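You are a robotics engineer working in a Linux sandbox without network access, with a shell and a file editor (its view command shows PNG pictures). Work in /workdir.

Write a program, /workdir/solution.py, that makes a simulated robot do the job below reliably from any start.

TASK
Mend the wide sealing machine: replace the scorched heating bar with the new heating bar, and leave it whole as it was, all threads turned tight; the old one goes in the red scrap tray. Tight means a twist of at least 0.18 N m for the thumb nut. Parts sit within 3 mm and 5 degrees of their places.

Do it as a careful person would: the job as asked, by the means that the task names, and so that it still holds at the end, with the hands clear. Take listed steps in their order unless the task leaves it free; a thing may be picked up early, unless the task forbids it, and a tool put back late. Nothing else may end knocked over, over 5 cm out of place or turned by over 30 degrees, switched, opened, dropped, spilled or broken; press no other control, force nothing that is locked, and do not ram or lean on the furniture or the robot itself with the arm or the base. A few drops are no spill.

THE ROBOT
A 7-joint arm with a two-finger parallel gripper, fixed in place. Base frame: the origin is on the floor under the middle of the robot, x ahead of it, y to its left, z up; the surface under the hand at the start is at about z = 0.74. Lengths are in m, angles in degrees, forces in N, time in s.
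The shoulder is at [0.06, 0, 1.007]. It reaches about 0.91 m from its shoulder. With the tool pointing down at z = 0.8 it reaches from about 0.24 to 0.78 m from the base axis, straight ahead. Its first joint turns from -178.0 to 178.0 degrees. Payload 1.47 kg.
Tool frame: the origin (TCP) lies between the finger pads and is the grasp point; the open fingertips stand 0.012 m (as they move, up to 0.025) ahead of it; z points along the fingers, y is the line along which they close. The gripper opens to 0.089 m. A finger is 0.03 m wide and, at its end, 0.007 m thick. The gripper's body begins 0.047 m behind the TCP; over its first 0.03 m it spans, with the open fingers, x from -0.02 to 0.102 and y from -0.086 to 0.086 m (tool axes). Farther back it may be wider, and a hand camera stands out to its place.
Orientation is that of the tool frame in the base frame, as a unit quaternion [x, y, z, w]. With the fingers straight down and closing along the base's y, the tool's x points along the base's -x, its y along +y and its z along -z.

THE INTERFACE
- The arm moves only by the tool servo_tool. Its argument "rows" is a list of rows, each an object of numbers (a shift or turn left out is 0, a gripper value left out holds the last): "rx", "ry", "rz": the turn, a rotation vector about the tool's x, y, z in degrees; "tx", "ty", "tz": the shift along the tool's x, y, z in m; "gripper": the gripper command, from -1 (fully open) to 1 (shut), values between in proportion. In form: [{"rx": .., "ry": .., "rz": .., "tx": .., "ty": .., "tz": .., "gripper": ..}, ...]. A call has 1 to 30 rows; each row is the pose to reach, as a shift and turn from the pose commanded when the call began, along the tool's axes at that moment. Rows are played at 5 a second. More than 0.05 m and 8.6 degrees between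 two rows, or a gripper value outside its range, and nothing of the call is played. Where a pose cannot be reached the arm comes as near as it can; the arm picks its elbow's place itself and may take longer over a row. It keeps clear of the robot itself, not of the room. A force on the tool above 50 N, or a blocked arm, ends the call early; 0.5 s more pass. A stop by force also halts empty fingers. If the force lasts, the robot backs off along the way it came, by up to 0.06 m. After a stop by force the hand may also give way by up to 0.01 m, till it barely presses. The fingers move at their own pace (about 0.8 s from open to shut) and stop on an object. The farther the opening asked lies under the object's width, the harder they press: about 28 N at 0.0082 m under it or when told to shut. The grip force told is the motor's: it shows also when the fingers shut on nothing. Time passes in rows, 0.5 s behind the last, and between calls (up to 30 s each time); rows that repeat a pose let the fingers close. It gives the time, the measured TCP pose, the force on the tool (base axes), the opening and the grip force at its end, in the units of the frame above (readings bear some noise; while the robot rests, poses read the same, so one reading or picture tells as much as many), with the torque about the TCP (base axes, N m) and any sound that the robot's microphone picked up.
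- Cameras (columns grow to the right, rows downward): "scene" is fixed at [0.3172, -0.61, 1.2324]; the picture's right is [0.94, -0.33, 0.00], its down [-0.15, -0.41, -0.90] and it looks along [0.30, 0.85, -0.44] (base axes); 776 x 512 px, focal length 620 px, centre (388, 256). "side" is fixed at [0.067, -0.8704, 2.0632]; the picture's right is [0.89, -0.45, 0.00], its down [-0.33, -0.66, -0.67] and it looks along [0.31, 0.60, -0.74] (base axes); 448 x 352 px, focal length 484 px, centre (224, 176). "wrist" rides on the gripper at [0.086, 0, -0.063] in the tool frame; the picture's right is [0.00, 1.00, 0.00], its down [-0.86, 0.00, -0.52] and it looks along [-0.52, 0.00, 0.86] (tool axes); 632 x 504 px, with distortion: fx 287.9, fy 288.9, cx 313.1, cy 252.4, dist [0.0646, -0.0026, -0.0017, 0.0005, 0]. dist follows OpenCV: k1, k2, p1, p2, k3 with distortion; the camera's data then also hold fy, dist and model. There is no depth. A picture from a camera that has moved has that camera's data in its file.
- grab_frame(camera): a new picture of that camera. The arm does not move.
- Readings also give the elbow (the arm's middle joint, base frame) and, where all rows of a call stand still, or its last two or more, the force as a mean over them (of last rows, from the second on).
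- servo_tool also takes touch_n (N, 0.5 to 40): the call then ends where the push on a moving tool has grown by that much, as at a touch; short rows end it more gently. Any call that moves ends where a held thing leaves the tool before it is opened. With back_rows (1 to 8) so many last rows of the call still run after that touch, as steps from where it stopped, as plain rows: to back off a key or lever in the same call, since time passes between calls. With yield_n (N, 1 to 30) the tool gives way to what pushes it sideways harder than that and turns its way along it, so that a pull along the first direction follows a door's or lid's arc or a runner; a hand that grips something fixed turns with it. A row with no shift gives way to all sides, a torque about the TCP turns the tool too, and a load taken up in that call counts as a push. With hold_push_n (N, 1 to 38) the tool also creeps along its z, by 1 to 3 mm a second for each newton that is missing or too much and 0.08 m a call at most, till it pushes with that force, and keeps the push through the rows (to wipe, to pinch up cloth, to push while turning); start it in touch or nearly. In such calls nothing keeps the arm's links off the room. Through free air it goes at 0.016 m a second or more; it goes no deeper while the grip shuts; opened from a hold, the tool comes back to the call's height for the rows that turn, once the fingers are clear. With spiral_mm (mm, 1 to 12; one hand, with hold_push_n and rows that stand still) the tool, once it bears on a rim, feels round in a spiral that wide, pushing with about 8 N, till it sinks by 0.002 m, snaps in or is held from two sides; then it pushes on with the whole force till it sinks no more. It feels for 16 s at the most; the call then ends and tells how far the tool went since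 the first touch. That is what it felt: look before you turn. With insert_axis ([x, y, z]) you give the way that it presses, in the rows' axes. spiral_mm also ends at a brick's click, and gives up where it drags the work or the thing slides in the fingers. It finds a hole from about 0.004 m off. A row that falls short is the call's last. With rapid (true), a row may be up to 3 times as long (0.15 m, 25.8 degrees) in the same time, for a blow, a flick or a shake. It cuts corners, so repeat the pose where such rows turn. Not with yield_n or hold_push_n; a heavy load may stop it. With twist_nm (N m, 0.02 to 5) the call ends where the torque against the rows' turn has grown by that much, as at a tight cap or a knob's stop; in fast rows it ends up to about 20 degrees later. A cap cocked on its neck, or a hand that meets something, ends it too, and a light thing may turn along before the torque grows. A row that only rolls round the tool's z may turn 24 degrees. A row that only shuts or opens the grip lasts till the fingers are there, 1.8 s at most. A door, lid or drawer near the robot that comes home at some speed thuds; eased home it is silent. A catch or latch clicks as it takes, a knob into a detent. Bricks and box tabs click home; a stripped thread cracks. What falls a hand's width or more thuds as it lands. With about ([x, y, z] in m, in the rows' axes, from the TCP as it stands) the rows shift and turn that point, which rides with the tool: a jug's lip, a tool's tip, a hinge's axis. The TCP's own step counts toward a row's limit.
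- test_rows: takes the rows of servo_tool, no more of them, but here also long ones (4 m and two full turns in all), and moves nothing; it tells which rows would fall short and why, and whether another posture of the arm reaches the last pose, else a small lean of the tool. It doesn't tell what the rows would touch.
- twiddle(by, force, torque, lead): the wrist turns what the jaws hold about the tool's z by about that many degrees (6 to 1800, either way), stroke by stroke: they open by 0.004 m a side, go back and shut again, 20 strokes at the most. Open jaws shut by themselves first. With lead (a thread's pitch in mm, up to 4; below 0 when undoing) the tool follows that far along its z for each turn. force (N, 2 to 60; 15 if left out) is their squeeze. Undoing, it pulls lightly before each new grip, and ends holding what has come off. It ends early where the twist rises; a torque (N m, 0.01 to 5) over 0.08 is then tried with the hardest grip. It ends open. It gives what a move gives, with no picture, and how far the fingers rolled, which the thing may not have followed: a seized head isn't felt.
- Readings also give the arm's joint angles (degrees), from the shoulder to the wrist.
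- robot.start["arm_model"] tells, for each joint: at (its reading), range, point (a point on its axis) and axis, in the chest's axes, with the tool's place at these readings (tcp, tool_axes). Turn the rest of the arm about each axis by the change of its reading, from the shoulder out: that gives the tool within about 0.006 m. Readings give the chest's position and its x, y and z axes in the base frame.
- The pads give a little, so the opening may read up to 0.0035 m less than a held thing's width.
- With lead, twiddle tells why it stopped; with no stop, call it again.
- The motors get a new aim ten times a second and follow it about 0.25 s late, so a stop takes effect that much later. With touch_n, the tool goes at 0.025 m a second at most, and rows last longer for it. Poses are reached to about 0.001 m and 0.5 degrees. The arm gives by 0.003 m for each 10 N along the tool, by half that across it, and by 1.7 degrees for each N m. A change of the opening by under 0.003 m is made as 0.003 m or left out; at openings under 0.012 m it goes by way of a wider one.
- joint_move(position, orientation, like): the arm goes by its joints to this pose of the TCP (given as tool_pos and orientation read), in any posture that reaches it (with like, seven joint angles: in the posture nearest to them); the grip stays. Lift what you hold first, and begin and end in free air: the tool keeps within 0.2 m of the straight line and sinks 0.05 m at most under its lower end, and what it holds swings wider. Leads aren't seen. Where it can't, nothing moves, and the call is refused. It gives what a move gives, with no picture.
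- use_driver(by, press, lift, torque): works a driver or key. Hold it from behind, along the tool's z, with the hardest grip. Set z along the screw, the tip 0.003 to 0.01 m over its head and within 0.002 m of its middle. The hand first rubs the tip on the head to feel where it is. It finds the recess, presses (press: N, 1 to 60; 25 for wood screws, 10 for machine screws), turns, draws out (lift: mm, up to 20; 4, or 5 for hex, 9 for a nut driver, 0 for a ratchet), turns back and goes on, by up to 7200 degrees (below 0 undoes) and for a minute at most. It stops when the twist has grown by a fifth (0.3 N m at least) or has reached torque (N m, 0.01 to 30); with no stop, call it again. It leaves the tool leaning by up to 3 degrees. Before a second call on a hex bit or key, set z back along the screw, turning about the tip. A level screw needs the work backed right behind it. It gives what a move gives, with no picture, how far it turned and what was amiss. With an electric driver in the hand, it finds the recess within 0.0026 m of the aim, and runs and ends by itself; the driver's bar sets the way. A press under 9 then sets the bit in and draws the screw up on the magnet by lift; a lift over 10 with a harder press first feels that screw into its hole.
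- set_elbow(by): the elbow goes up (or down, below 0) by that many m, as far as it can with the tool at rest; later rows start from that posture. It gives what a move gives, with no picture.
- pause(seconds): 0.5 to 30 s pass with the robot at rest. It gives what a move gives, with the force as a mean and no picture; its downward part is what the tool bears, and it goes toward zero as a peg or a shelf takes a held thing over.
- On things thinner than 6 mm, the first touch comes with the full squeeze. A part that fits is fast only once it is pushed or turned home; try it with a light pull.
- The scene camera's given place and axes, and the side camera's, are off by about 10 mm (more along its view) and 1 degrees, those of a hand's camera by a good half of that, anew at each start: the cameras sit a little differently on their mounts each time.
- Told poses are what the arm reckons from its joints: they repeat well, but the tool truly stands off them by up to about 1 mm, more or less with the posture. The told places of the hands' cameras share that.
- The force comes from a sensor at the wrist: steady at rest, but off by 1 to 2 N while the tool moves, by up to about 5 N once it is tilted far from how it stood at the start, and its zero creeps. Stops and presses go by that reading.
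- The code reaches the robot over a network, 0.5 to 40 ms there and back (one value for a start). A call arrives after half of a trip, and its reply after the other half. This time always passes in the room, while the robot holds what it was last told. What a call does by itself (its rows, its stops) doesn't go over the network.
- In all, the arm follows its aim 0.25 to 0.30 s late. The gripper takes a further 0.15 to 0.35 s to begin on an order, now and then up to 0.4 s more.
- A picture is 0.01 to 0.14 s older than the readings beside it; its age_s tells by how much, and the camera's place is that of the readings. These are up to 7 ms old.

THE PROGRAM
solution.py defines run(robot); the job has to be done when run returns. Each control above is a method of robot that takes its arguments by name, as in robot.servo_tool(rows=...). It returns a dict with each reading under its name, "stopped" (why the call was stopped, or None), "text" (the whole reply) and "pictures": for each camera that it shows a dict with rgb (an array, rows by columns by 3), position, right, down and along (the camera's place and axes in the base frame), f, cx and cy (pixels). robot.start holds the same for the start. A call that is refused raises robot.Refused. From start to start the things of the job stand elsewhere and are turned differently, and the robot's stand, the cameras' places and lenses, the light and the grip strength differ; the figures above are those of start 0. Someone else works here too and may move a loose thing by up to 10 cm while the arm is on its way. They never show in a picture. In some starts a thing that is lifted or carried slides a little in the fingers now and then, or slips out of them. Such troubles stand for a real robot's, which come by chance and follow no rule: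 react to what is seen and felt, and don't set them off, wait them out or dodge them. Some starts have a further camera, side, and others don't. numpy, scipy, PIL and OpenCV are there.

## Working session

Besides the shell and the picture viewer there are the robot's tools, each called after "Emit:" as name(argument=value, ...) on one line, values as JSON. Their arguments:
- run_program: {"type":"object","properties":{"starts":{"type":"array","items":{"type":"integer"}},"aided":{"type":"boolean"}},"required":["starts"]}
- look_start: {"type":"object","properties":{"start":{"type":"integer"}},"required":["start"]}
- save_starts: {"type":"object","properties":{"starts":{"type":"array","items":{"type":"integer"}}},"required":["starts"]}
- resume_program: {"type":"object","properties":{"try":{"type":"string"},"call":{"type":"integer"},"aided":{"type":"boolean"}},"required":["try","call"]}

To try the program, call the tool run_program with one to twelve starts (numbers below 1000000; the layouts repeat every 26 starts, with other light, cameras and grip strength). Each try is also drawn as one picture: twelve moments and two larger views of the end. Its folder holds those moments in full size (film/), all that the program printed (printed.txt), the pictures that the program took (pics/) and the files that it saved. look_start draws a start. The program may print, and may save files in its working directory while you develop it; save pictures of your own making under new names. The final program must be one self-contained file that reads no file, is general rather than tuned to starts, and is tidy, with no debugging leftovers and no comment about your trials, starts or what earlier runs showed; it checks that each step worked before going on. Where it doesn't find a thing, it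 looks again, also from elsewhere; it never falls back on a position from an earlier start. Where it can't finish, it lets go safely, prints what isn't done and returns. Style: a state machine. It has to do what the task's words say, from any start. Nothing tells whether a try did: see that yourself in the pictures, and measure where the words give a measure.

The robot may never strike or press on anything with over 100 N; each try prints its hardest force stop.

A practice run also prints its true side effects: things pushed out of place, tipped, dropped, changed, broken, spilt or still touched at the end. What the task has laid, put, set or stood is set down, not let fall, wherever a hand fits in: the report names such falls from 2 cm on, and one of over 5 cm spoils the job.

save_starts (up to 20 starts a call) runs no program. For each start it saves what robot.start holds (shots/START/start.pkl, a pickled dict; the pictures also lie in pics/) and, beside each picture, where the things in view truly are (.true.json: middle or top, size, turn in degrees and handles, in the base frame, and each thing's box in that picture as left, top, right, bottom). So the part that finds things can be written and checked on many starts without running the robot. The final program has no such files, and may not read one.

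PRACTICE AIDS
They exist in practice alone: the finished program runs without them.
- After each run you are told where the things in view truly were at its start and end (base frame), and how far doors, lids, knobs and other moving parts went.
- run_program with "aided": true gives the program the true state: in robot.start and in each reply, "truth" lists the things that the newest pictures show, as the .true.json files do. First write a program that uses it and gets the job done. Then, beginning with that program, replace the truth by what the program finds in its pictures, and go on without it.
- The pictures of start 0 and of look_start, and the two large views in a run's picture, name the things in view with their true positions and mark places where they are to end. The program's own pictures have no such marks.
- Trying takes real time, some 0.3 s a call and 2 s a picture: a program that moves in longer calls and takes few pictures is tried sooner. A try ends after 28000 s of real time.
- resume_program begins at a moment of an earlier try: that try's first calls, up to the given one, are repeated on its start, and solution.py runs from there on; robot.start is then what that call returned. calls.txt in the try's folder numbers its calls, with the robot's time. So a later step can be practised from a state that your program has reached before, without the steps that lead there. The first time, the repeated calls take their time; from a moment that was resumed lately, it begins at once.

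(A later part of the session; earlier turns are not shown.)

```bash
cd /workdir; cat src/c_job.py
```

```text
# ---------------------------------------------------------------------------------------------- the job

class Job:
    """Each state is a method that does one step, checks it, and returns the next state or raises Failed."""

    def __init__(self, robot):
        self.robot = robot
        self.arm = Arm(robot)
        self.mount = np.zeros(6)
        self.table_colour = None
        self.machine = None
        self.calibrated = False
        self.tray = None                # the middle of its rim, and its direction
        self.bars = {}                  # where each bar was last, by its sleeve
        self.grip = None
        self.scrapped = self.seated = self.inspected = False
        self.nuts = ["on", "on"]        # for each stud: on (to be undone), off, started or tight
        self.lifts = [0.0, 0.0]         # how far each nut on a stud stands over its seat
        self.stud = 0
        self.parked = []                # loose nuts that stand ready
        self.stray = None               # where a loose nut that isn't parked was last
        self.nut = self.nut_view = None     # the stray nut as found, and its picture
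        self.nut_in_hand = None         # the top of the held nut's bore, in the tool's axes
        self.nut_spot = None            # where a nut was set down last, and the way in which the table is free there
        self.blocked = []               # grips at which the fingers met something
        self.pull = None                # the top of a thing that has to be dragged, and its shift
        self.slides = 0
        self.troubles = Counter()

    # ------------------------------------------------------------------ the course of the job

    def run(self):
        state = self.next_step
        for _ in range(200):
            if state is None or sum(self.troubles.values()) > 24 or max(self.troubles.values(), default=0) > 7:
                break
            try:
                state = state()
            except (Failed, self.robot.Refused) as trouble:
                print(f"{state.__name__}: {trouble}")
                self.troubles[str(trouble)] += 1
                state = self.recover
        if state is not None:
            self.give_up()

    def next_step(self):
        """Picks the next step from what is done so far."""
        if not self.calibrated:
            return self.find_machine
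        if not self.bars:
            return self.survey
        if self.nuts.count("off") > len(self.parked):
            return self.find_nut
        if "on" in self.nuts:
            self.stud = self.nuts.index("on")
            return self.undo_nut
        if not (self.scrapped and self.seated):
            return self.take_bar
        for wanted, state in (("started", self.tighten_nut), ("off", self.take_nut)):
            if wanted in self.nuts:
                self.stud = self.nuts.index(wanted)
                return state
        return None if self.inspected else self.inspect

    def recover(self):
        """Sets down what is held, notes where it is left, and rises clear."""
        arm = self.arm
        if arm.holding:
            over = arm.aim.at_height(max(arm.aim.position[2], self.table + BAR_CARRY + BAR_HEIGHT + BAR_GRIP))
            if self.machine.inside(over.position) > -0.05 and arm.feel_to(over, 10):
                arm.glide(over.shifted(-self.machine.back * (0.18 + self.machine.local(over.position)[0])), 0.02, touch_n=10)
            arm.feel_to(arm.aim.at_height(self.table + 0.02), 5)
        if self.grip:
            self.bars[self.sleeve], self.grip = self.grip.bar_at(arm.pose), None
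        elif arm.holding or arm.slipped:
            self.stray = np.r_[arm.pose.position[:2], self.table + NUT_HEIGHT / 2]
        arm.release(max(NUT_OPENING, arm.opening + 0.008 * arm.squeezing))
        arm.glide(arm.aim.shifted(UP * 0.05), 0.02)
        arm.glide(Pose(arm.aim.position, arm.aim.yaw).raised(self.clear_height))
        if arm.contorted:
            arm.straighten()
        return self.next_step

    def give_up(self):
        try:
            self.recover()
        except (Failed, self.robot.Refused):
            self.arm.release(NUT_OPENING)
        steps = (("the old bar in the scrap tray", self.scrapped), ("the new bar on the studs", self.seated),
                 ("both thumb nuts tight", self.nuts == ["tight", "tight"]), ("the last inspection", self.inspected))
        print("Not done:", "; ".join(step for step, done in steps if not done))

    def inspect(self):
        """Looks whether the old bar is still in the tray, and the new one is in its place under both nuts."""
        self.scrapped = self.old_bar_in_tray()
        if not self.scrapped:
            return self.next_step
        view = self.look_over(self.seat().centre, self.machine.yaw + 180, self.clear_height - self.table)
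        if not self.seat("gold").shows(view):
            raise Failed("the new bar doesn't show in its place")
        if any(find_hole(view, top, 0.004, BORE_RADIUS, "nut") is None for top in self.machine.tops):
            raise Failed("a thumb nut doesn't show in its place")
        self.inspected = True
        print("Done: the old bar is in the scrap tray, the new one is in its place, and both nuts are tight.")
        return self.next_step

    # ------------------------------------------------------------------ looking, and judging poses

    @property
    def table(self):
        return self.machine.table if self.machine else TABLE_GUESS

    @property
    def clear_height(self):
        """A height of the TCP at which the fingers pass over the raised press bar."""
        return self.table + PRESS_TOP + FINGERTIP + 0.025

    def look(self):
        return View(self.arm.picture(), self.mount, self.table_colour)

    def look_over(self, spot, yaw=None, height=0.28):
        """A picture from high up, with a spot of the table in the clear part of it."""
        yaw = min((90.0, 270.0), key=lambda y: abs(y - self.arm.aim.yaw)) if yaw is None else yaw
        position = np.r_[spot[:2], self.table + height] - 0.03 * level(yaw)
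        if self.machine:
            position -= self.machine.back * max(self.machine.local(position)[0] - REAR, 0.0)
        self.arm.travel(Pose(within_reach(position), yaw), self.clear_height, opening=FULL_OPENING)
        return self.look()

    def search(self, first):
        """Pictures of the table round the machine, each with its spot, beginning at a given one."""
        spots = [self.machine.point(back, along, 0) for back, along in
                 ((0, -0.28), (0, 0.28), (-0.12, 0), (0.03, 0), (-0.18, -0.3), (-0.18, 0.3), (0.05, -0.45), (0.05, 0.45))]
        for spot in [first] + sorted(spots, key=lambda s: gap(s, first)):
            try:
                view = self.look_over(spot)
            except Failed:
                continue
            yield view, spot

    def awkwardness(self, pose):
        """A cost for a low pose: beyond reach, near the wrist's limit, at the press bar, far behind, or down on a stud."""
        cost = 100.0 * max(pose.overreach, 0.0) + 10.0 * (gap(pose.position, SHOULDER) < NEAREST)
        cost += 0.05 * max(abs(wrist_angle(pose.position, pose.yaw)) - 160, 0.0)
        cost += 20.0 * (abs(wrist_angle(pose.position, pose.yaw)) > WRIST_LIMIT)
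        for back, along, _ in map(self.machine.local, pose.position + HAND_CORNERS @ pose.axes.T):
            cost += 10.0 * (back > PRESS_FRONT and abs(along) < HALF_WIDTH - 0.02) + 10.0 * max(back - REAR - 0.05, 0.0)
        for x, y, z in (self.machine.tops - pose.position) @ pose.axes:
            cost += 3.0 * (-0.03 < x < 0.12 and abs(y) < 0.06 and z < -0.045)
        return cost

    def crowding(self, view, pose, opening):
        """A cost for what shows, or has been felt, where the open fingers would be."""
        tips = pose.position + FINGERTIP * pose.axes[:, 2]
        patch = Patch(view, tips, (FINGER_WIDTH / 2 + 0.004, 0.05), 0.001, turn_matrix(UP * pose.yaw))
        clutter = patch.seen * (1.0 - patch.shows("table")) * (1.0 - patch.shows("cream") * (tips[2] > self.table + DECK))
        beyond = abs((patch.points - tips) @ level(pose.yaw + 90)) - opening / 2
        felt = sum(gap(other.position, pose.position) < 0.012 and abs(wrap(2 * (other.yaw - pose.yaw))) < 50 for other in self.blocked)
        cost = 6.0 * clutter[(beyond > -0.001) & (beyond < 0.011)].mean() + 1.5 * clutter[beyond > 0.011].mean()
        return cost + 3.0 * felt + 4.0 * self.on_wall(pose) + 4.0 * self.on_seat(pose, opening)

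    def on_seat(self, pose, opening):
        """Whether the open fingertips would come down on the bar's place."""
        corners = np.array(list(product((-1, 0, 1), (-1, 1), (1,)))) * [FINGER_WIDTH / 2, opening / 2 + 0.004, FINGERTIP]
        tips = np.array([self.machine.local(tip) for tip in pose.position + corners @ pose.axes.T])
        return bool((abs(tips) < [BAR_WIDTH / 2 + 0.003, BAR_LENGTH / 2 + 0.003, SEAT + BAR_HEIGHT]).all(axis=1).any())

    def on_wall(self, pose):
        """Whether the open fingers, which widen upwards, would meet the machine's body."""
        depth = self.table + DECK + FINGERTIP - pose.position[2]
        corners = np.array(list(product((-1, 1), (-1, 1), (0,)))) * [FINGER_WIDTH / 2, 0.026 + 0.33 * depth, 0.0]
        return depth > 0.003 and max(map(self.machine.inside, pose.position + corners @ pose.axes.T)) > 0.002

    def hemmed_in(self, pose):
        return self.on_wall(pose) or sum(gap(other.position, pose.position) < 0.16 for other in self.blocked) >= 3

    def approach(self, goal, opening):
        """Takes the empty hand to a pose: straight if that is close by, else over everything."""
        near = gap(goal.position, self.arm.aim.position) < 0.09 and abs(goal.yaw - self.arm.aim.yaw) < 20
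        self.arm.travel(goal, goal.position[2] if near else self.clear_height, opening, straighten=not near)

    def carry(self, goal, clearance):
        """Takes the held thing to a pose by way of the machine's front, where it has room to turn."""
        arm, machine = self.arm, self.machine
        height = goal.position[2] - self.table
        arm.go(replace(arm.aim.at_height(goal.position[2]), lean=goal.lean).reachable(), 0.015)
        if gap(goal.position, arm.aim.position) > 0.06 or abs(goal.yaw - arm.aim.yaw) > 20:
            for pose in (arm.aim, goal):
                back, along, _ = machine.local(pose.position)
                if back > -clearance:
                    arm.go(Pose(machine.point(-clearance, along, height), pose.yaw, goal.lean), 0.025)
        arm.go(goal, 0.025)

    def reach_round(self, pose):
        """Lowers the open fingers round a thing."""
        if not self.arm.feel_to(pose, 6, slack=0.003):
            self.blocked.append(pose)
            raise Failed("something is in the fingers' way")

    def pick(self, pose, width):
        """Takes a loose thing; a grip that fails is remembered, so that the next one differs."""
        self.reach_round(pose)
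        self.blocked.append(pose)
        self.arm.take(width)
        self.blocked = []

    def drag(self):
        """With the shut fingers pressed on its top, draws a hemmed-in thing into the open or lays a bar on its edge flat."""
        arm, (top, shift) = self.arm, self.pull
        self.troubles["a thing has to be dragged"] += 1
        self.blocked = []
        out = unit(shift) * np.copysign(1.0, shift @ self.machine.way_out(top))
        yaws = [y for side in (-90, 90) for y in wrist_yaws(top, heading(out) + side)]
        poses = [Pose(top + UP * FINGERTIP, y).turned(20.0 * np.cross(UP, out), top).shifted(-0.003 * out) for y in yaws]
        pose = min(poses, key=self.awkwardness)
        if self.awkwardness(pose) > 5:
            raise Failed("a thing lies out of reach")
        self.approach(pose.shifted(UP * 0.06), 0.0)
        arm.feel_to(pose.shifted(-UP * 0.006), 6)
        if arm.pose.position[2] > pose.position[2] + 0.012:
            raise Failed("something is in the fingers' way")
        arm.glide(arm.aim.shifted(shift), 0.003, hold_push_n=5, touch_n=15)
        arm.go(arm.aim.shifted(UP * 0.06), 0.02)
        self.stray = top + shift
        return self.next_step

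    # ------------------------------------------------------------------ getting to know the place

    def find_machine(self):
        self.machine, self.mount = None, np.zeros(6)
        for spot in ((0.55, 0.08), (0.55, -0.15), (0.55, 0.3), (0.4, 0.0), (0.45, -0.4), (0.45, 0.5)):
            for yaw in sorted((90.0, 270.0), key=lambda y: abs(y - self.arm.aim.yaw)):
                view = self.look_over(spot, yaw, height=0.36)
                self.machine = find_machine(view)
                if self.machine:
                    self.table_colour = view.table_colour
                    return self.calibrate
        raise Failed("the sealing machine wasn't found")

    def calibrate(self):
        """Sees both nuts from several sides and leans, which gives their places and the camera's mount."""
        def sight(view, search, steepness):
            bores = [find_hole(view.remount(self.mount), top, search, BORE_RADIUS, "nut") for top in self.machine.tops]
            return [(view, nut, view.project(bore)) for nut, bore in enumerate(bores)
                    if bore is not None and unit(view.position - bore)[2] > steepness]

        def refit():
            if not sightings:
                raise Failed("the thumb nuts don't show")
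            self.mount, tops, errors = adjust(sightings, self.mount, self.machine.tops)
            self.machine = Machine(tops)
            return [nut for (_, nut, _), error in zip(sightings, errors) if error < 1.2]

        # Each is: place behind and along the bar, height over the nuts, yaw, tip.
        side = [(0, -0.035, 0.17, 90, 0), (0, -0.035, 0.045, 90, 0), (0, -0.12, 0.15, 90, -20), (0, 0.04, 0.19, 90, 20)]
        stations = side + [(0, 0, 0.17, 180, 0), (-0.045, 0, 0.19, 180, 15)]
        stations += [(back, -along, height, 360 - yaw, tip) for back, along, height, yaw, tip in side[::-1]]
        views, sightings = [], []
        for back, along, height, yaw, tip in stations[::-1] if self.arm.aim.yaw > 180 else stations:
            goal = Pose.tipped(self.machine.point(back, along, NUT_TOP + height), self.machine.yaw + yaw, tip)
            self.arm.travel(goal, self.clear_height, opening=0.06)
            views.append(self.look())
            sightings += sight(views[-1], 0.02, 0.62)
            refit()
        for search in (0.006, 0.004):
            sightings = [sighting for view in views for sighting in sight(view, search, 0.0)]
            good = refit()
        if min(good.count(0), good.count(1)) < 5:
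            raise Failed("the pictures of the thumb nuts don't agree")
        self.calibrated = True
        return self.next_step

    def survey(self):
        """Makes sure that the tray and the new bar are there before anything is taken apart."""
        self.locate_tray()
        self.bars = {"gold": self.locate_bar("gold", self.machine.point(0, -0.28, 0))[0], "scorched": self.seat("scorched")}
< truncated lines 279-524 >
        """Looks for a loose nut that isn't parked, first where one was last."""
        if self.examine(self.stray):
            return self.sort_nut
        for view, spot in self.search(self.stray):
            knobs = dark_knobs(view, np.r_[spot[:2], self.table + 0.012], 0.3)
            for knob in sorted(filter(view.clear_of_fingers, knobs), key=lambda k: gap(k, self.stray)):
                nut = self.nut_in(view, knob, 0.012, 0.7)
                if nut and self.examine(nut.centre):
                    return self.sort_nut
        raise Failed("a thumb nut wasn't found")

    def sort_nut(self):
        """Decides what the found nut needs: nothing, a turn towards upright, or a better place first."""
        nut = self.nut
        self.stray = nut.centre
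        if self.nut_spot and gap(nut.centre, self.nut_spot[0]) < 0.015 and nut.support < self.table + DECK:
            free_way = self.nut_spot[1]
            if nut.upright:
                self.parked.append(np.r_[nut.centre[:2], self.table + NUT_HEIGHT])
                self.nut_spot = None
                return self.next_step
            if free_way is not None and (not nut.on_side or level(heading(nut.axis)) @ free_way > 0.9):
                return self.turn_nut
        return self.move_nut

    def turning_place(self):
        """A spot where a nut can be turned over, and the way in which the table is free for the hand's camera."""
        wanted = self.machine.point(PARKING, 0, 0)
        view = self.look_over(wanted, self.machine.yaw + 180, 0.33)
        places = [(*self.free_spot(view, wanted, 0.12 * side), side * self.machine.along) for side in (-1, 1)]
        spot, merit, free_way = max(places, key=lambda place: place[1])
        if np.isinf(merit):
            raise Failed("there is no room to turn a thumb nut over")
        return spot, free_way

    def move_nut(self):
        """Takes the stray nut as it lies, to be parked or to be turned over."""
        nut, view = self.nut, self.nut_view
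        position = np.r_[nut.centre[:2], nut.support + NUT_HEIGHT + NUT_GRIP]
        yaws = heading(nut.axis) + np.array([0, 180]) if nut.on_side else self.machine.yaw + np.arange(0, 360, 15)
        poses = [Pose(position + aside * level(y), y) for yaw in yaws for y in wrist_yaws(position, yaw) for aside in (0, -0.005, 0.005)]
        pose = min(poses, key=lambda p: self.crowding(view, p, NUT_OPENING) + self.awkwardness(p)
                   + 150.0 * gap(p.position, position) + 0.001 * abs(p.yaw - 180))
        if self.hemmed_in(pose):
            self.pull = nut.centre + UP * (nut.centre[2] - nut.support), 0.03 * self.machine.way_out(nut.centre)
            return self.drag
        if self.awkwardness(pose) > 5:
            raise Failed("a thumb nut lies out of reach")
        spot, free_way = (None, None) if nut.upright else self.turning_place()
        self.approach(pose.shifted(UP * 0.03), NUT_OPENING)
        self.pick(pose, 2 * NUT_RADIUS)
        if nut.upright:
            return self.park_nut
        self.lift_nut()
        yaw = heading(free_way) + pose.yaw - heading(nut.axis) if nut.on_side else heading(-free_way)
        self.set_nut_down(spot, wrist_yaws(spot, yaw)[0], free_way)
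        return self.find_nut

    def turn_nut(self):
        """Turns the nut from upside down onto its side, or from there to upright."""
        arm, nut = self.arm, self.nut
        yaw = wrist_yaws(nut.centre, heading(-(nut.axis if nut.on_side else self.nut_spot[1])))[0]
        before, after = nut.centre[2] - self.table, NUT_HEIGHT / 2 if nut.on_side else NUT_RADIUS
        first = -min(0.4 * nut.tilt, 32.0)
        last = first + min(nut.tilt, 80.0)

        def pinch(height, tip):
            pose = Pose.tipped(np.r_[nut.centre[:2], self.table + height], yaw, tip)
            return pose.shifted(-pose.axes @ NUT_PINCH)

        def swing(height, start, end):
            arm.play([(pinch(height, tip), None) for tip in np.r_[np.linspace(start, end, 11), end]])

        self.approach(pinch(before + 0.04, 0), NUT_OPENING)
        swing(before + 0.04, 0, first)
        self.pick(pinch(before, first), 2 * NUT_RADIUS)
        arm.go(pinch(before + 0.015, first), 0.008)
        swing(before + 0.015, first, last)
        arm.feel_to(pinch(after - 0.002, last), 4)
        arm.release(NUT_OPENING)
        arm.go(pinch(after + 0.04, last), 0.01)
        swing(after + 0.04, last, 0)
        return self.find_nut

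    def held_bore(self):
        """The top of the held nut's bore in the tool's axes, taken to be as deep in the fingers as at first; or None."""
        view, pose = self.look(), self.arm.pose
        bore = find_hole(view, pose.position + pose.axes @ self.nut_in_hand, 0.008, BORE_RADIUS, "nut")
        return None if bore is None else pose.axes.T @ (bore - pose.position)

    def take_nut(self):
        """Takes the parked nut that is nearest to the present stud."""
        arm = self.arm
        self.parked.sort(key=lambda top: -gap(top, self.machine.tops[self.stud]))
        self.stray = top = self.parked.pop()
        yaw = self.machine.yaw + 90 + 180 * self.stud
        self.approach(Pose(top + UP * 0.04, yaw), NUT_OPENING)
        top = find_hole(self.look(), top, 0.008, BORE_RADIUS, "nut")
        if top is None or gap(top, self.stray) > 0.003:
            raise Failed("a thumb nut has gone from its place")
        self.pick(Pose(top + UP * NUT_GRIP, yaw), 2 * NUT_RADIUS)
        self.nut_in_hand = arm.pose.axes.T @ (top - arm.pose.position)
        bore = self.held_bore()
        if bore is None:
            raise Failed("the thumb nut doesn't stand straight in the fingers")
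        self.nut_in_hand = bore
        return self.start_nut

    # ------------------------------------------------------------------ the bars

    @property
    def sleeve(self):
        """The sleeve of the bar whose turn it is."""
        return "gold" if self.scrapped else "scorched"

    def seat(self, face=""):
        """A bar in its place on the machine."""
        return Bar.lying(self.machine.point(0, 0, SEAT + BAR_HEIGHT), self.machine.along, face)

    def destination(self):
        """The bar whose turn it is, at carrying height over where it is to go."""
        return (self.seat() if self.scrapped else Bar.lying(*self.tray)).at_height(self.table + BAR_CARRY + BAR_HEIGHT)

    def best_way(self, grip, target):
        """The easier way round of putting a bar, held so, at a target: its cost, the bar as it then lies, and the tool's pose."""
        ways = []
        for lying in (target, target.reversed()):
            pose = grip.pose_for(lying)
            for yaw in wrist_yaws(pose.position, pose.yaw):
                turned = replace(pose, yaw=yaw)
                ways.append((self.awkwardness(turned) + 0.001 * abs(yaw - grip.pose.yaw), lying, turned))
        return min(ways, key=lambda way: way[0])

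    def choose_grip(self, view, bar):
        """The freest way of holding a bar that also gets it to its destination."""
        target, grips = self.destination(), []
        for lying, offset, tip in product((bar, bar.reversed()), np.arange(0.02, 0.081, 0.005), (0, -8, 8, -15, 15, -22, 22)):
            axes = lying.axes * [1.0, -1.0, -1.0] @ turn_matrix([0.0, tip, 0.0])
            pose = Pose.from_axes(lying.point(offset, 0, BAR_GRIP) + 0.00015 * abs(tip) * UP, axes, 180.0)
            for yaw in wrist_yaws(pose.position, pose.yaw):
                grip = Grip(lying, replace(pose, yaw=yaw))
                cost = 10.0 * abs(offset - BAR_OFFSET) + 0.03 * abs(tip) + self.crowding(view, grip.pose, BAR_OPENING)
                cost += self.awkwardness(grip.pose) + self.awkwardness(grip.pose.at_height(target.centre[2] + BAR_GRIP))
                grips.append((cost + self.best_way(grip, target)[0], grip))
        return min(grips, key=lambda grip: grip[0])[1]

    def checked(self, grip):
        """A planned grip, corrected by a new picture from near."""
        view = self.look()
        bar = fit_bar(view, grip.bar) or grip.bar
        if bar.distance(grip.bar) > 0.025 or not bar.shows(view):
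            raise Failed("the heating bar isn't where it was")
        return Grip(bar, grip.pose_for(bar))

    def take_bar(self):
        """Finds the bar whose turn it is, takes it and lifts it clear."""
        arm = self.arm
        if not self.scrapped:
            self.locate_tray()
        bar, view = self.locate_bar(self.sleeve, self.bars[self.sleeve].centre)
        self.bars[self.sleeve] = bar
        loose, grip = bar.distance(self.seat()) > 1e-6, self.choose_grip(view, bar)
        if (bar.face == "edge" or self.hemmed_in(grip.pose)) and not self.scrapped and self.in_tray(bar):
            self.scrapped = True
            return self.next_step
        if bar.face == "silver" and self.scrapped:
            raise Failed("the new bar lies face down")
        if bar.face == "edge":
            face_down = not self.scrapped and self.machine.inside(bar.point(0.0, 0.06)) > 0
            self.pull = bar.centre, (-0.018 if face_down else 0.018) * bar.axes[:, 1]
            return self.drag
        if self.hemmed_in(grip.pose) and self.machine.inside(bar.centre) < 0:
            self.pull = grip.pose.position - UP * BAR_GRIP, 0.03 * self.machine.way_out(grip.pose.position)
            return self.drag
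        self.approach(grip.pose.shifted(UP * 0.075).reachable(), BAR_OPENING)
        grip = self.checked(grip) if loose else grip
        self.reach_round(grip.pose.shifted(UP * 0.025))
        grip = self.checked(grip) if loose else grip
        self.pick(grip.pose, BAR_WIDTH)
        self.grip = Grip(grip.bar, arm.pose)
        if not arm.feel_to(arm.aim.shifted(UP * (STUD_TIP - SEAT + 0.012)), 10):
            raise Failed("the heating bar is caught on something")
        return self.seat_new_bar if self.scrapped else self.scrap_old_bar

    def held_bar(self, view=None):
        """The held bar's pose now, from a new picture."""
        view, pose = view or self.look(), self.arm.pose
        bar = fit_bar(view, self.grip.bar_at(pose), 0.03, pose.position)
        if bar is None:
            raise Failed("the heating bar doesn't show in the fingers")
        self.grip = Grip(bar, pose)
        return bar

    def carry_bar(self, short=0.0):
        """Takes the held bar over its destination, or so far towards the camera from it; returns how it is to lie there."""
        offset = gap(self.held_bar().centre, self.arm.pose.position)
        _, target, pose = self.best_way(self.grip, self.destination())
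        self.carry(pose.shifted(short * target.axes[:, 0]).reachable(), 0.07 + offset)
        return target

    def let_bar_go(self):
        arm = self.arm
        self.bars[self.sleeve], self.grip = self.grip.bar_at(arm.pose), None
        arm.release(BAR_OPENING)
        arm.go(arm.aim.shifted(UP * 0.05).reachable(), 0.02)

    def scrap_old_bar(self):
        arm = self.arm
        for _ in range(4):
            target = self.carry_bar(short=0.05)
            view = self.look()
            self.held_bar(view)
            self.tray = find_tray(view, self.tray[0], 0.3, least=0.1) or self.tray
            if min(target.distance(way) for way in (self.destination(), self.destination().reversed())) > 0.012:
                continue
            rest = self.grip.pose_for(target.at_height(self.table + TRAY_FLOOR + BAR_HEIGHT)).reachable()
            arm.go(self.grip.pose_for(target).reachable(), 0.025)
            arm.go(rest.shifted(UP * (TRAY_RIM + 0.01)).reachable(), 0.02)
            if arm.feel_to(rest.shifted(-UP * 0.003), 5, slack=0.012):
                self.let_bar_go()
                self.scrapped = self.old_bar_in_tray()
                if not self.scrapped:
                    raise Failed("the old bar doesn't lie in the tray")
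                return self.next_step
        raise Failed("the old bar doesn't go down into the tray")

    def in_tray(self, bar):
        ends = (np.array([bar.point(s * BAR_LENGTH / 2) for s in (-1, 1)]) - self.tray[0]) @ Bar.lying(*self.tray).axes
        return bool((abs(ends[:, :2]) < [TRAY_LENGTH / 2 + 0.003, TRAY_WIDTH / 2]).all() and (ends[:, 2] < 0.002).all())

    def old_bar_in_tray(self):
        view = self.locate_tray()
        bar = self.bar_in(view, self.tray[0], "scorched")
        self.bars["scorched"] = bar or self.bars["scorched"]
        return bar is not None and self.in_tray(bar)

    def line_up(self, target):
        """Brings the held bar to a pose, as nearly as the joints allow; each try comes from the same side."""
        arm = self.arm
        bias, twist = np.zeros(3), 0.0
        for tolerance in np.linspace(0.0005, 0.001, 6):
            goal = self.grip.pose_for(target)
            goal = replace(goal, position=goal.position + bias, yaw=goal.yaw + twist)
            arm.go(replace(goal, position=goal.position + [-0.003, 0.003, 0.004], yaw=goal.yaw + 1.5), 0.01)
            arm.play([(goal, None)] * 2)
            bar = self.held_bar()
            if bar.distance(target) < 0.0015 and all(gap(bar.point(s), target.point(s)) < tolerance for s in (-HOLE_OFFSET, HOLE_OFFSET)):
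                return
            reached, wanted = arm.pose, self.grip.pose_for(target)
            bias = np.clip(bias + 0.7 * (wanted.position - reached.position), -0.002, 0.002)
            twist = np.clip(twist + 0.7 * (wanted.yaw - reached.yaw), -1.0, 1.0)

    def seat_new_bar(self):
        """Gets both holes of the held bar over the studs' tips."""
        arm = self.arm
        target = self.carry_bar()
        self.held_bar()
        on_tips = self.table + STUD_TIP + BAR_HEIGHT
        for along, across in ((0, 0), (0, 0), (0.001, 0), (-0.001, 0), (0, 0.001), (0, -0.001)):
            self.line_up(Bar(target.point(along, across), target.axes).at_height(on_tips + 0.003))
            start = arm.aim
            arm.glide(start.shifted(-UP * 0.009), 0.0015, touch_n=10)
            bar = self.held_bar()
            if all(bar.point(s)[2] < on_tips - 0.003 for s in (-HOLE_OFFSET, HOLE_OFFSET)):
                return self.lower_new_bar
            arm.go(start.shifted(UP * 0.008), 0.004)
            self.held_bar()
        raise Failed("the new bar doesn't go on the studs")

    def lower_new_bar(self):
        """Slides the bar down the studs, lets go, and looks whether it is home."""
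        arm, bar = self.arm, self.grip.bar
        seat = min((self.seat("gold"), self.seat("gold").reversed()), key=bar.distance)
        arm.feel_to(arm.aim.shifted(UP * (seat.centre[2] - bar.centre[2] - 0.003)), 6)
        self.let_bar_go()
        arm.go(Pose(seat.point(BAR_OFFSET, 0, 0.09), arm.aim.yaw))
        bar = fit_bar(self.look(), seat)
        if bar is None or bar.distance(seat) > 0.003:
            raise Failed("the new bar isn't home")
        self.seated = True
        return self.next_step


def run(robot):
    Job(robot).run()
```

```bash
cd /workdir; sed -n 275,527p src/c_job.py
```

```text
    def survey(self):
        """Makes sure that the tray and the new bar are there before anything is taken apart."""
        self.locate_tray()
        self.bars = {"gold": self.locate_bar("gold", self.machine.point(0, -0.28, 0))[0], "scorched": self.seat("scorched")}
        return self.next_step

    def locate_tray(self):
        """Finds the tray; returns the picture that shows it."""
        for view, spot in self.search(self.tray[0] if self.tray else self.machine.point(0, 0.28, 0)):
            tray = find_tray(view, np.r_[spot[:2], self.table + TRAY_RIM], 0.36)
            if tray and gap(tray[0], spot) > 0.08:
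                view = self.look_over(tray[0])
                tray = find_tray(view, tray[0], 0.25)
            if tray:
                self.tray = tray
                return view
        raise Failed("the scrap tray wasn't found")

    def best_bar(self, view, spot, face):
        """The loose bar with this face up that fits best near a spot in the picture; or None."""
        fits = []
        for height in (0.017, 0.045, 0.075):
            for guess in find_bars(view, np.r_[spot[:2], self.table + height], 0.33, face)[:2]:
                bar = fit_bar(view, guess)
                if bar and 0.005 < bar.centre[2] - self.table < 0.11 and abs(bar.axes[2, 0]) < 0.45:
                    if bar.share > 0.75:
                        return bar
                    fits.append(bar)
        return max(fits, key=lambda fit: fit.share, default=None)

    def bar_on_edge(self, view, spot, sleeve):
        for support in (0.0, DECK):
            bar = find_on_edge(view, np.r_[spot[:2], self.table + support + BAR_WIDTH], 0.3, sleeve)
            if bar and support in self.machine.supports(bar.centre) and self.machine.local(bar.centre)[0] < REAR + 0.04:
                return bar
        return None

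    def bar_in(self, view, spot, sleeve):
        """The bar with this sleeve, however it lies, if it is near a spot in the picture; or None."""
        seat = self.seat(sleeve)
        ends = [Patch(view, seat.point(s), (0.003, 0.008), 0.001, seat.axes).shows("silver").mean() for s in (-0.107, 0.107)]
        if sleeve == "scorched" and seat.shows(view) and min(ends) > 0.4:
            return seat
        return self.best_bar(view, spot, sleeve) or self.bar_on_edge(view, spot, sleeve) or self.best_bar(view, spot, "silver")

    def locate_bar(self, sleeve, first):
        """The bar with this sleeve, and a picture from over it."""
        for view, spot in self.search(first):
            bar = self.bar_in(view, spot, sleeve)
            if bar and gap(bar.centre, spot) > 0.05:
                view = self.look_over(bar.centre)
                bar = self.bar_in(view, bar.centre, sleeve)
            if bar:
                return bar, view
        raise Failed(f"the {'new' if sleeve == 'gold' else 'old'} heating bar wasn't found")

    # ------------------------------------------------------------------ nuts on the studs

    def stroke(self):
        """The least and the greatest yaw for turning the present nut, with the camera off the press bar."""
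        straight = wrist_angle(self.machine.tops[self.stud], 0.0)
        if self.stud == 0:
            return max(self.machine.yaw + 10, straight - WRIST_LIMIT + 10), self.machine.yaw + 140
        return self.machine.yaw + 220, min(self.machine.yaw + 350, straight + WRIST_LIMIT - 10)

    def roll(self, start, yaw, step):
        """Steps that turn the tool about the present stud's axis and follow its thread."""
        count = max(1, int(np.ceil(abs(yaw - start.yaw) / step)))
        turns = (yaw - start.yaw) * np.arange(1, count + 1) / count
        return [(start.turned(UP * turn, self.machine.tops[self.stud]).shifted(UP * PITCH * turn / 360), None) for turn in turns]

    def nut_pose(self, yaw):
        """The tool's pose for holding the nut on the present stud."""
        return Pose(self.machine.stud(self.stud, NUT_TOP + NUT_GRIP + max(self.lifts[self.stud], 0.0)), yaw)

    def reach_stud(self, yaw):
        """Brings the fingers round the nut on the present stud, unless they are there."""
        pose = self.nut_pose(yaw)
        if np.linalg.norm(self.arm.pose.position - pose.position) < 0.008:
            return
        self.approach(pose.shifted(UP * 0.035), NUT_OPENING)
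        if find_hole(self.look(), pose.position - UP * NUT_GRIP, 0.01, BORE_RADIUS, "nut") is None:
            if self.lifts[self.stud] > THREAD - 0.002:
                self.nuts[self.stud], self.stray = "off", pose.position
            raise Failed("no thumb nut shows on its stud")
        self.reach_round(pose)

    def new_hold(self, yaw):
        """Steps that let go of the nut on the stud and turn back to a yaw."""
        start = self.arm.aim.at_height(self.nut_pose(yaw).position[2])
        count = max(1, int(np.ceil(abs(yaw - start.yaw) / 23.0)))
        back = [(self.nut_pose(y), None) for y in np.linspace(start.yaw, yaw, count + 1)]
        return [(start, None), (start, NUT_OPENING)] + back + back[-1:]

    def screw(self, yaw, step, before=(), rest=0, **options):
        """After some steps, if any, turns the gripped nut to a yaw; returns why that stopped, or None."""
        arm = self.arm
        start = before[-1][0] if before else arm.aim
        turn = self.roll(start, yaw, step)
        stopped = arm.play(list(before) + turn + turn[-1:] * rest, **options)
        if not arm.grips(2 * NUT_RADIUS):
            raise Failed("the fingers lost the thumb nut")
        self.lifts[self.stud] = min(self.lifts[self.stud] + PITCH * (arm.aim.yaw - start.yaw) / 360, THREAD + 0.001)
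        return stopped

    def comes_off(self):
        """A light pull on the held nut; tells whether it followed. The pull is left on."""
        z = self.arm.pose.position[2]
        self.arm.play([(self.arm.aim.at_height(z + 0.003), None)] * 2)
        return self.arm.pose.position[2] - z > 0.0013

    def undo_nut(self):
        first, last = self.stroke()
        self.reach_stud(first)
        for _ in range(40):
            self.screw(last, 23.0, before=self.new_hold(first) + [(self.nut_pose(first), 0.0)])
            if self.comes_off() and self.comes_off():
                self.nuts[self.stud], self.arm.holding = "off", True
                return self.park_nut
        raise Failed("the thumb nut doesn't come off")

    def start_nut(self):
        """Puts the held nut on its stud, and turns it till it holds against a light pull."""
        arm = self.arm
        last, first = self.stroke()
        on_tip = Pose(self.machine.stud(self.stud, STUD_TIP + NUT_HEIGHT), first)
        self.carry(on_tip.shifted(UP * (NUT_CARRY - STUD_TIP) - on_tip.axes @ self.nut_in_hand), 0.0)
        bore = self.held_bore()
        if (bore is None or np.linalg.norm(bore - self.nut_in_hand) > 0.0008) and self.slides < 3:
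            print("start_nut: the nut has slid in the fingers")
            self.slides += 1
            return self.park_nut
        on_tip = on_tip.shifted(-on_tip.axes @ (self.nut_in_hand if bore is None else bore))
        arm.go(on_tip.shifted(UP * 0.003), 0.004)
        arm.feel_to(on_tip.shifted(-UP * 0.01), 4)
        if on_tip.position[2] - arm.pose.position[2] < 0.003:
            arm.play([(arm.aim, None)] * 10, hold_push_n=5, spiral_mm=4)
        if on_tip.position[2] - arm.pose.position[2] < 0.003:
            raise Failed("the thumb nut doesn't go on its stud")
        for _ in range(4):
            self.screw(last, 12.0, hold_push_n=4)
            self.lifts[self.stud] = arm.pose.position[2] - on_tip.position[2] + STUD_TIP + NUT_HEIGHT - NUT_TOP
            if not self.comes_off():
                self.nuts[self.stud], arm.holding, self.slides = "started", False, 0
                return self.tighten_nut
            arm.play(self.roll(arm.aim, first, 23.0))
        raise Failed("the thumb nut doesn't catch its thread")

    def tighten_nut(self):
        """Runs the nut down till it bears on the bar."""
        last, first = self.stroke()
        self.reach_stud(first)
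        for _ in range(40):
            self.arm.play(self.new_hold(first) + [(self.nut_pose(first), 0.0)])
            if self.screw(last, 20.0, twist_nm=0.15):
                return self.snug_nut
        self.nuts[self.stud], self.lifts[self.stud] = "on", THREAD
        raise Failed("the thumb nut turns without getting tight")

    def snug_nut(self):
        """Turns the nut on in small steps, reading the twist at rest, and lets go with the twist still on."""
        arm = self.arm
        last, first = self.stroke()
        arm.play(self.new_hold(first))
        zero, most = arm.twist, 0.0
        arm.play([(arm.aim, 0.0)])
        while most < TIGHT and arm.aim.yaw > last + 8:
            self.screw(arm.aim.yaw - np.clip((TIGHT - arm.twist + zero) / 0.025, 3.0, 8.0), 4.0, rest=2)
            most = max(most, arm.twist - zero)
            if first - arm.aim.yaw > 40 and most < 0.08:
                return self.tighten_nut
        arm.release(NUT_OPENING)
        if most < TIGHT_ENOUGH:
            raise Failed("the thumb nut isn't tight yet")
        if self.lifts[self.stud] > 0.002:
            self.nuts[self.stud] = "on"
            raise Failed("the thumb nut binds before it is home")
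        print(f"Thumb nut {self.stud + 1} is tight at {most:.2f} N m.")
        self.nuts[self.stud] = "tight"
        arm.go(self.nut_pose(arm.aim.yaw).shifted(UP * 0.04))
        return self.next_step

    # ------------------------------------------------------------------ loose nuts

    def free_spot(self, view, wanted, span=0.0):
        """A bare spot in front of the machine, near a wanted one and bare for a span along the machine; and its merit."""
        patch = Patch(view, wanted, 0.27, 0.003, np.c_[self.machine.along, self.machine.back, UP])
        room = cv2.distanceTransform(np.pad(patch.shows("table").astype(np.uint8), 1), cv2.DIST_L2, 3)[1:-1, 1:-1] * patch.grain
        room = np.min([np.roll(room, -round(shift / patch.grain), axis=1) for shift in np.linspace(0.0, span, 7)], axis=0)
        merit = np.minimum(room, 0.045) - 0.1 * np.linalg.norm(patch.points - wanted, axis=-1)
        merit[((patch.points - wanted) @ self.machine.back > 0.004) | (room < 0.03)] = -np.inf
        return patch.points[np.unravel_index(merit.argmax(), merit.shape)], merit.max()

    def lift_nut(self):
        if not self.arm.feel_to(self.arm.aim.at_height(self.table + NUT_CARRY + NUT_HEIGHT + NUT_GRIP), 8):
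            raise Failed("the thumb nut is caught on something")

    def set_nut_down(self, spot, yaw, free_way=None):
        """Takes the lifted nut to a spot and sets it down there."""
        arm = self.arm
        rest = Pose(spot + UP * (NUT_HEIGHT + NUT_GRIP), yaw)
        self.carry(rest.shifted(UP * NUT_CARRY), 0.07)
        arm.go(rest.shifted(UP * 0.014), 0.02)
        arm.feel_to(rest.shifted(-UP * 0.003), 3.5)
        arm.release(NUT_OPENING)
        arm.go(rest.shifted(UP * 0.04), 0.02)
        self.stray, self.nut_spot = spot + UP * NUT_HEIGHT / 2, (spot, free_way)

    def park_nut(self):
        """Stands the held nut in front of the machine."""
        wanted, yaw = self.machine.point(PARKING, 0.07 * (2 * self.stud - 1), 0), self.machine.yaw + 90 + 180 * self.stud
        self.lift_nut()
        self.carry(Pose(wanted + UP * (NUT_CARRY + NUT_HEIGHT + NUT_GRIP), yaw), 0.07)
        spot, merit = self.free_spot(self.look(), wanted)
        if np.isinf(merit):
            raise Failed("there is no room to set a thumb nut down")
        self.set_nut_down(spot, yaw)
        return self.find_nut

    def nut_in(self, view, near, search, least):
        """The stray nut, if it shows near the line of sight to a point; or None."""
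        known = self.parked + [top for top, state in zip(self.machine.tops, self.nuts) if state != "off"]
        best, best_score = None, least
        for support in (0.0, BAR_HEIGHT, DECK, SEAT + BAR_HEIGHT, SEAT + BAR_HEIGHT + THREAD):
            nut, score = fit_nut(view, near, self.table + support, search)
            if nut and all(gap(nut.centre, other) > 0.02 for other in known):
                score -= 4.0 * abs(support - self.machine.supports(nut.centre)).min()
                if score > best_score:
                    best, best_score = nut, score
        return best

    def examine(self, place):
        """Looks straight down on a place from near; tells whether the stray nut lies there."""
        above = np.r_[place[:2], self.table + 0.13 + self.machine.supports(place).max()]
        yaws = self.arm.aim.yaw + np.arange(-330, 331, 30)
        poses = [Pose(above + 0.07 * level(yaw), yaw) for yaw in yaws]
        pose = min(poses, key=lambda p: self.awkwardness(p) + 0.001 * abs(p.yaw - self.arm.aim.yaw))
        if self.awkwardness(pose) > 5:
            return False
        try:
            self.approach(pose.reachable(), 0.06)
        except Failed:
            return False
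        self.nut_view = self.look()
        self.nut = self.nut_in(self.nut_view, place, 0.02, 0.74)
        if self.nut and self.nut.upright:
            self.nut = told_by_bore(self.nut_view, self.nut)
        return self.nut is not None

    def find_nut(self):
        """Looks for a loose nut that isn't parked, first where one was last."""
        if self.examine(self.stray):
            return self.sort_nut
```

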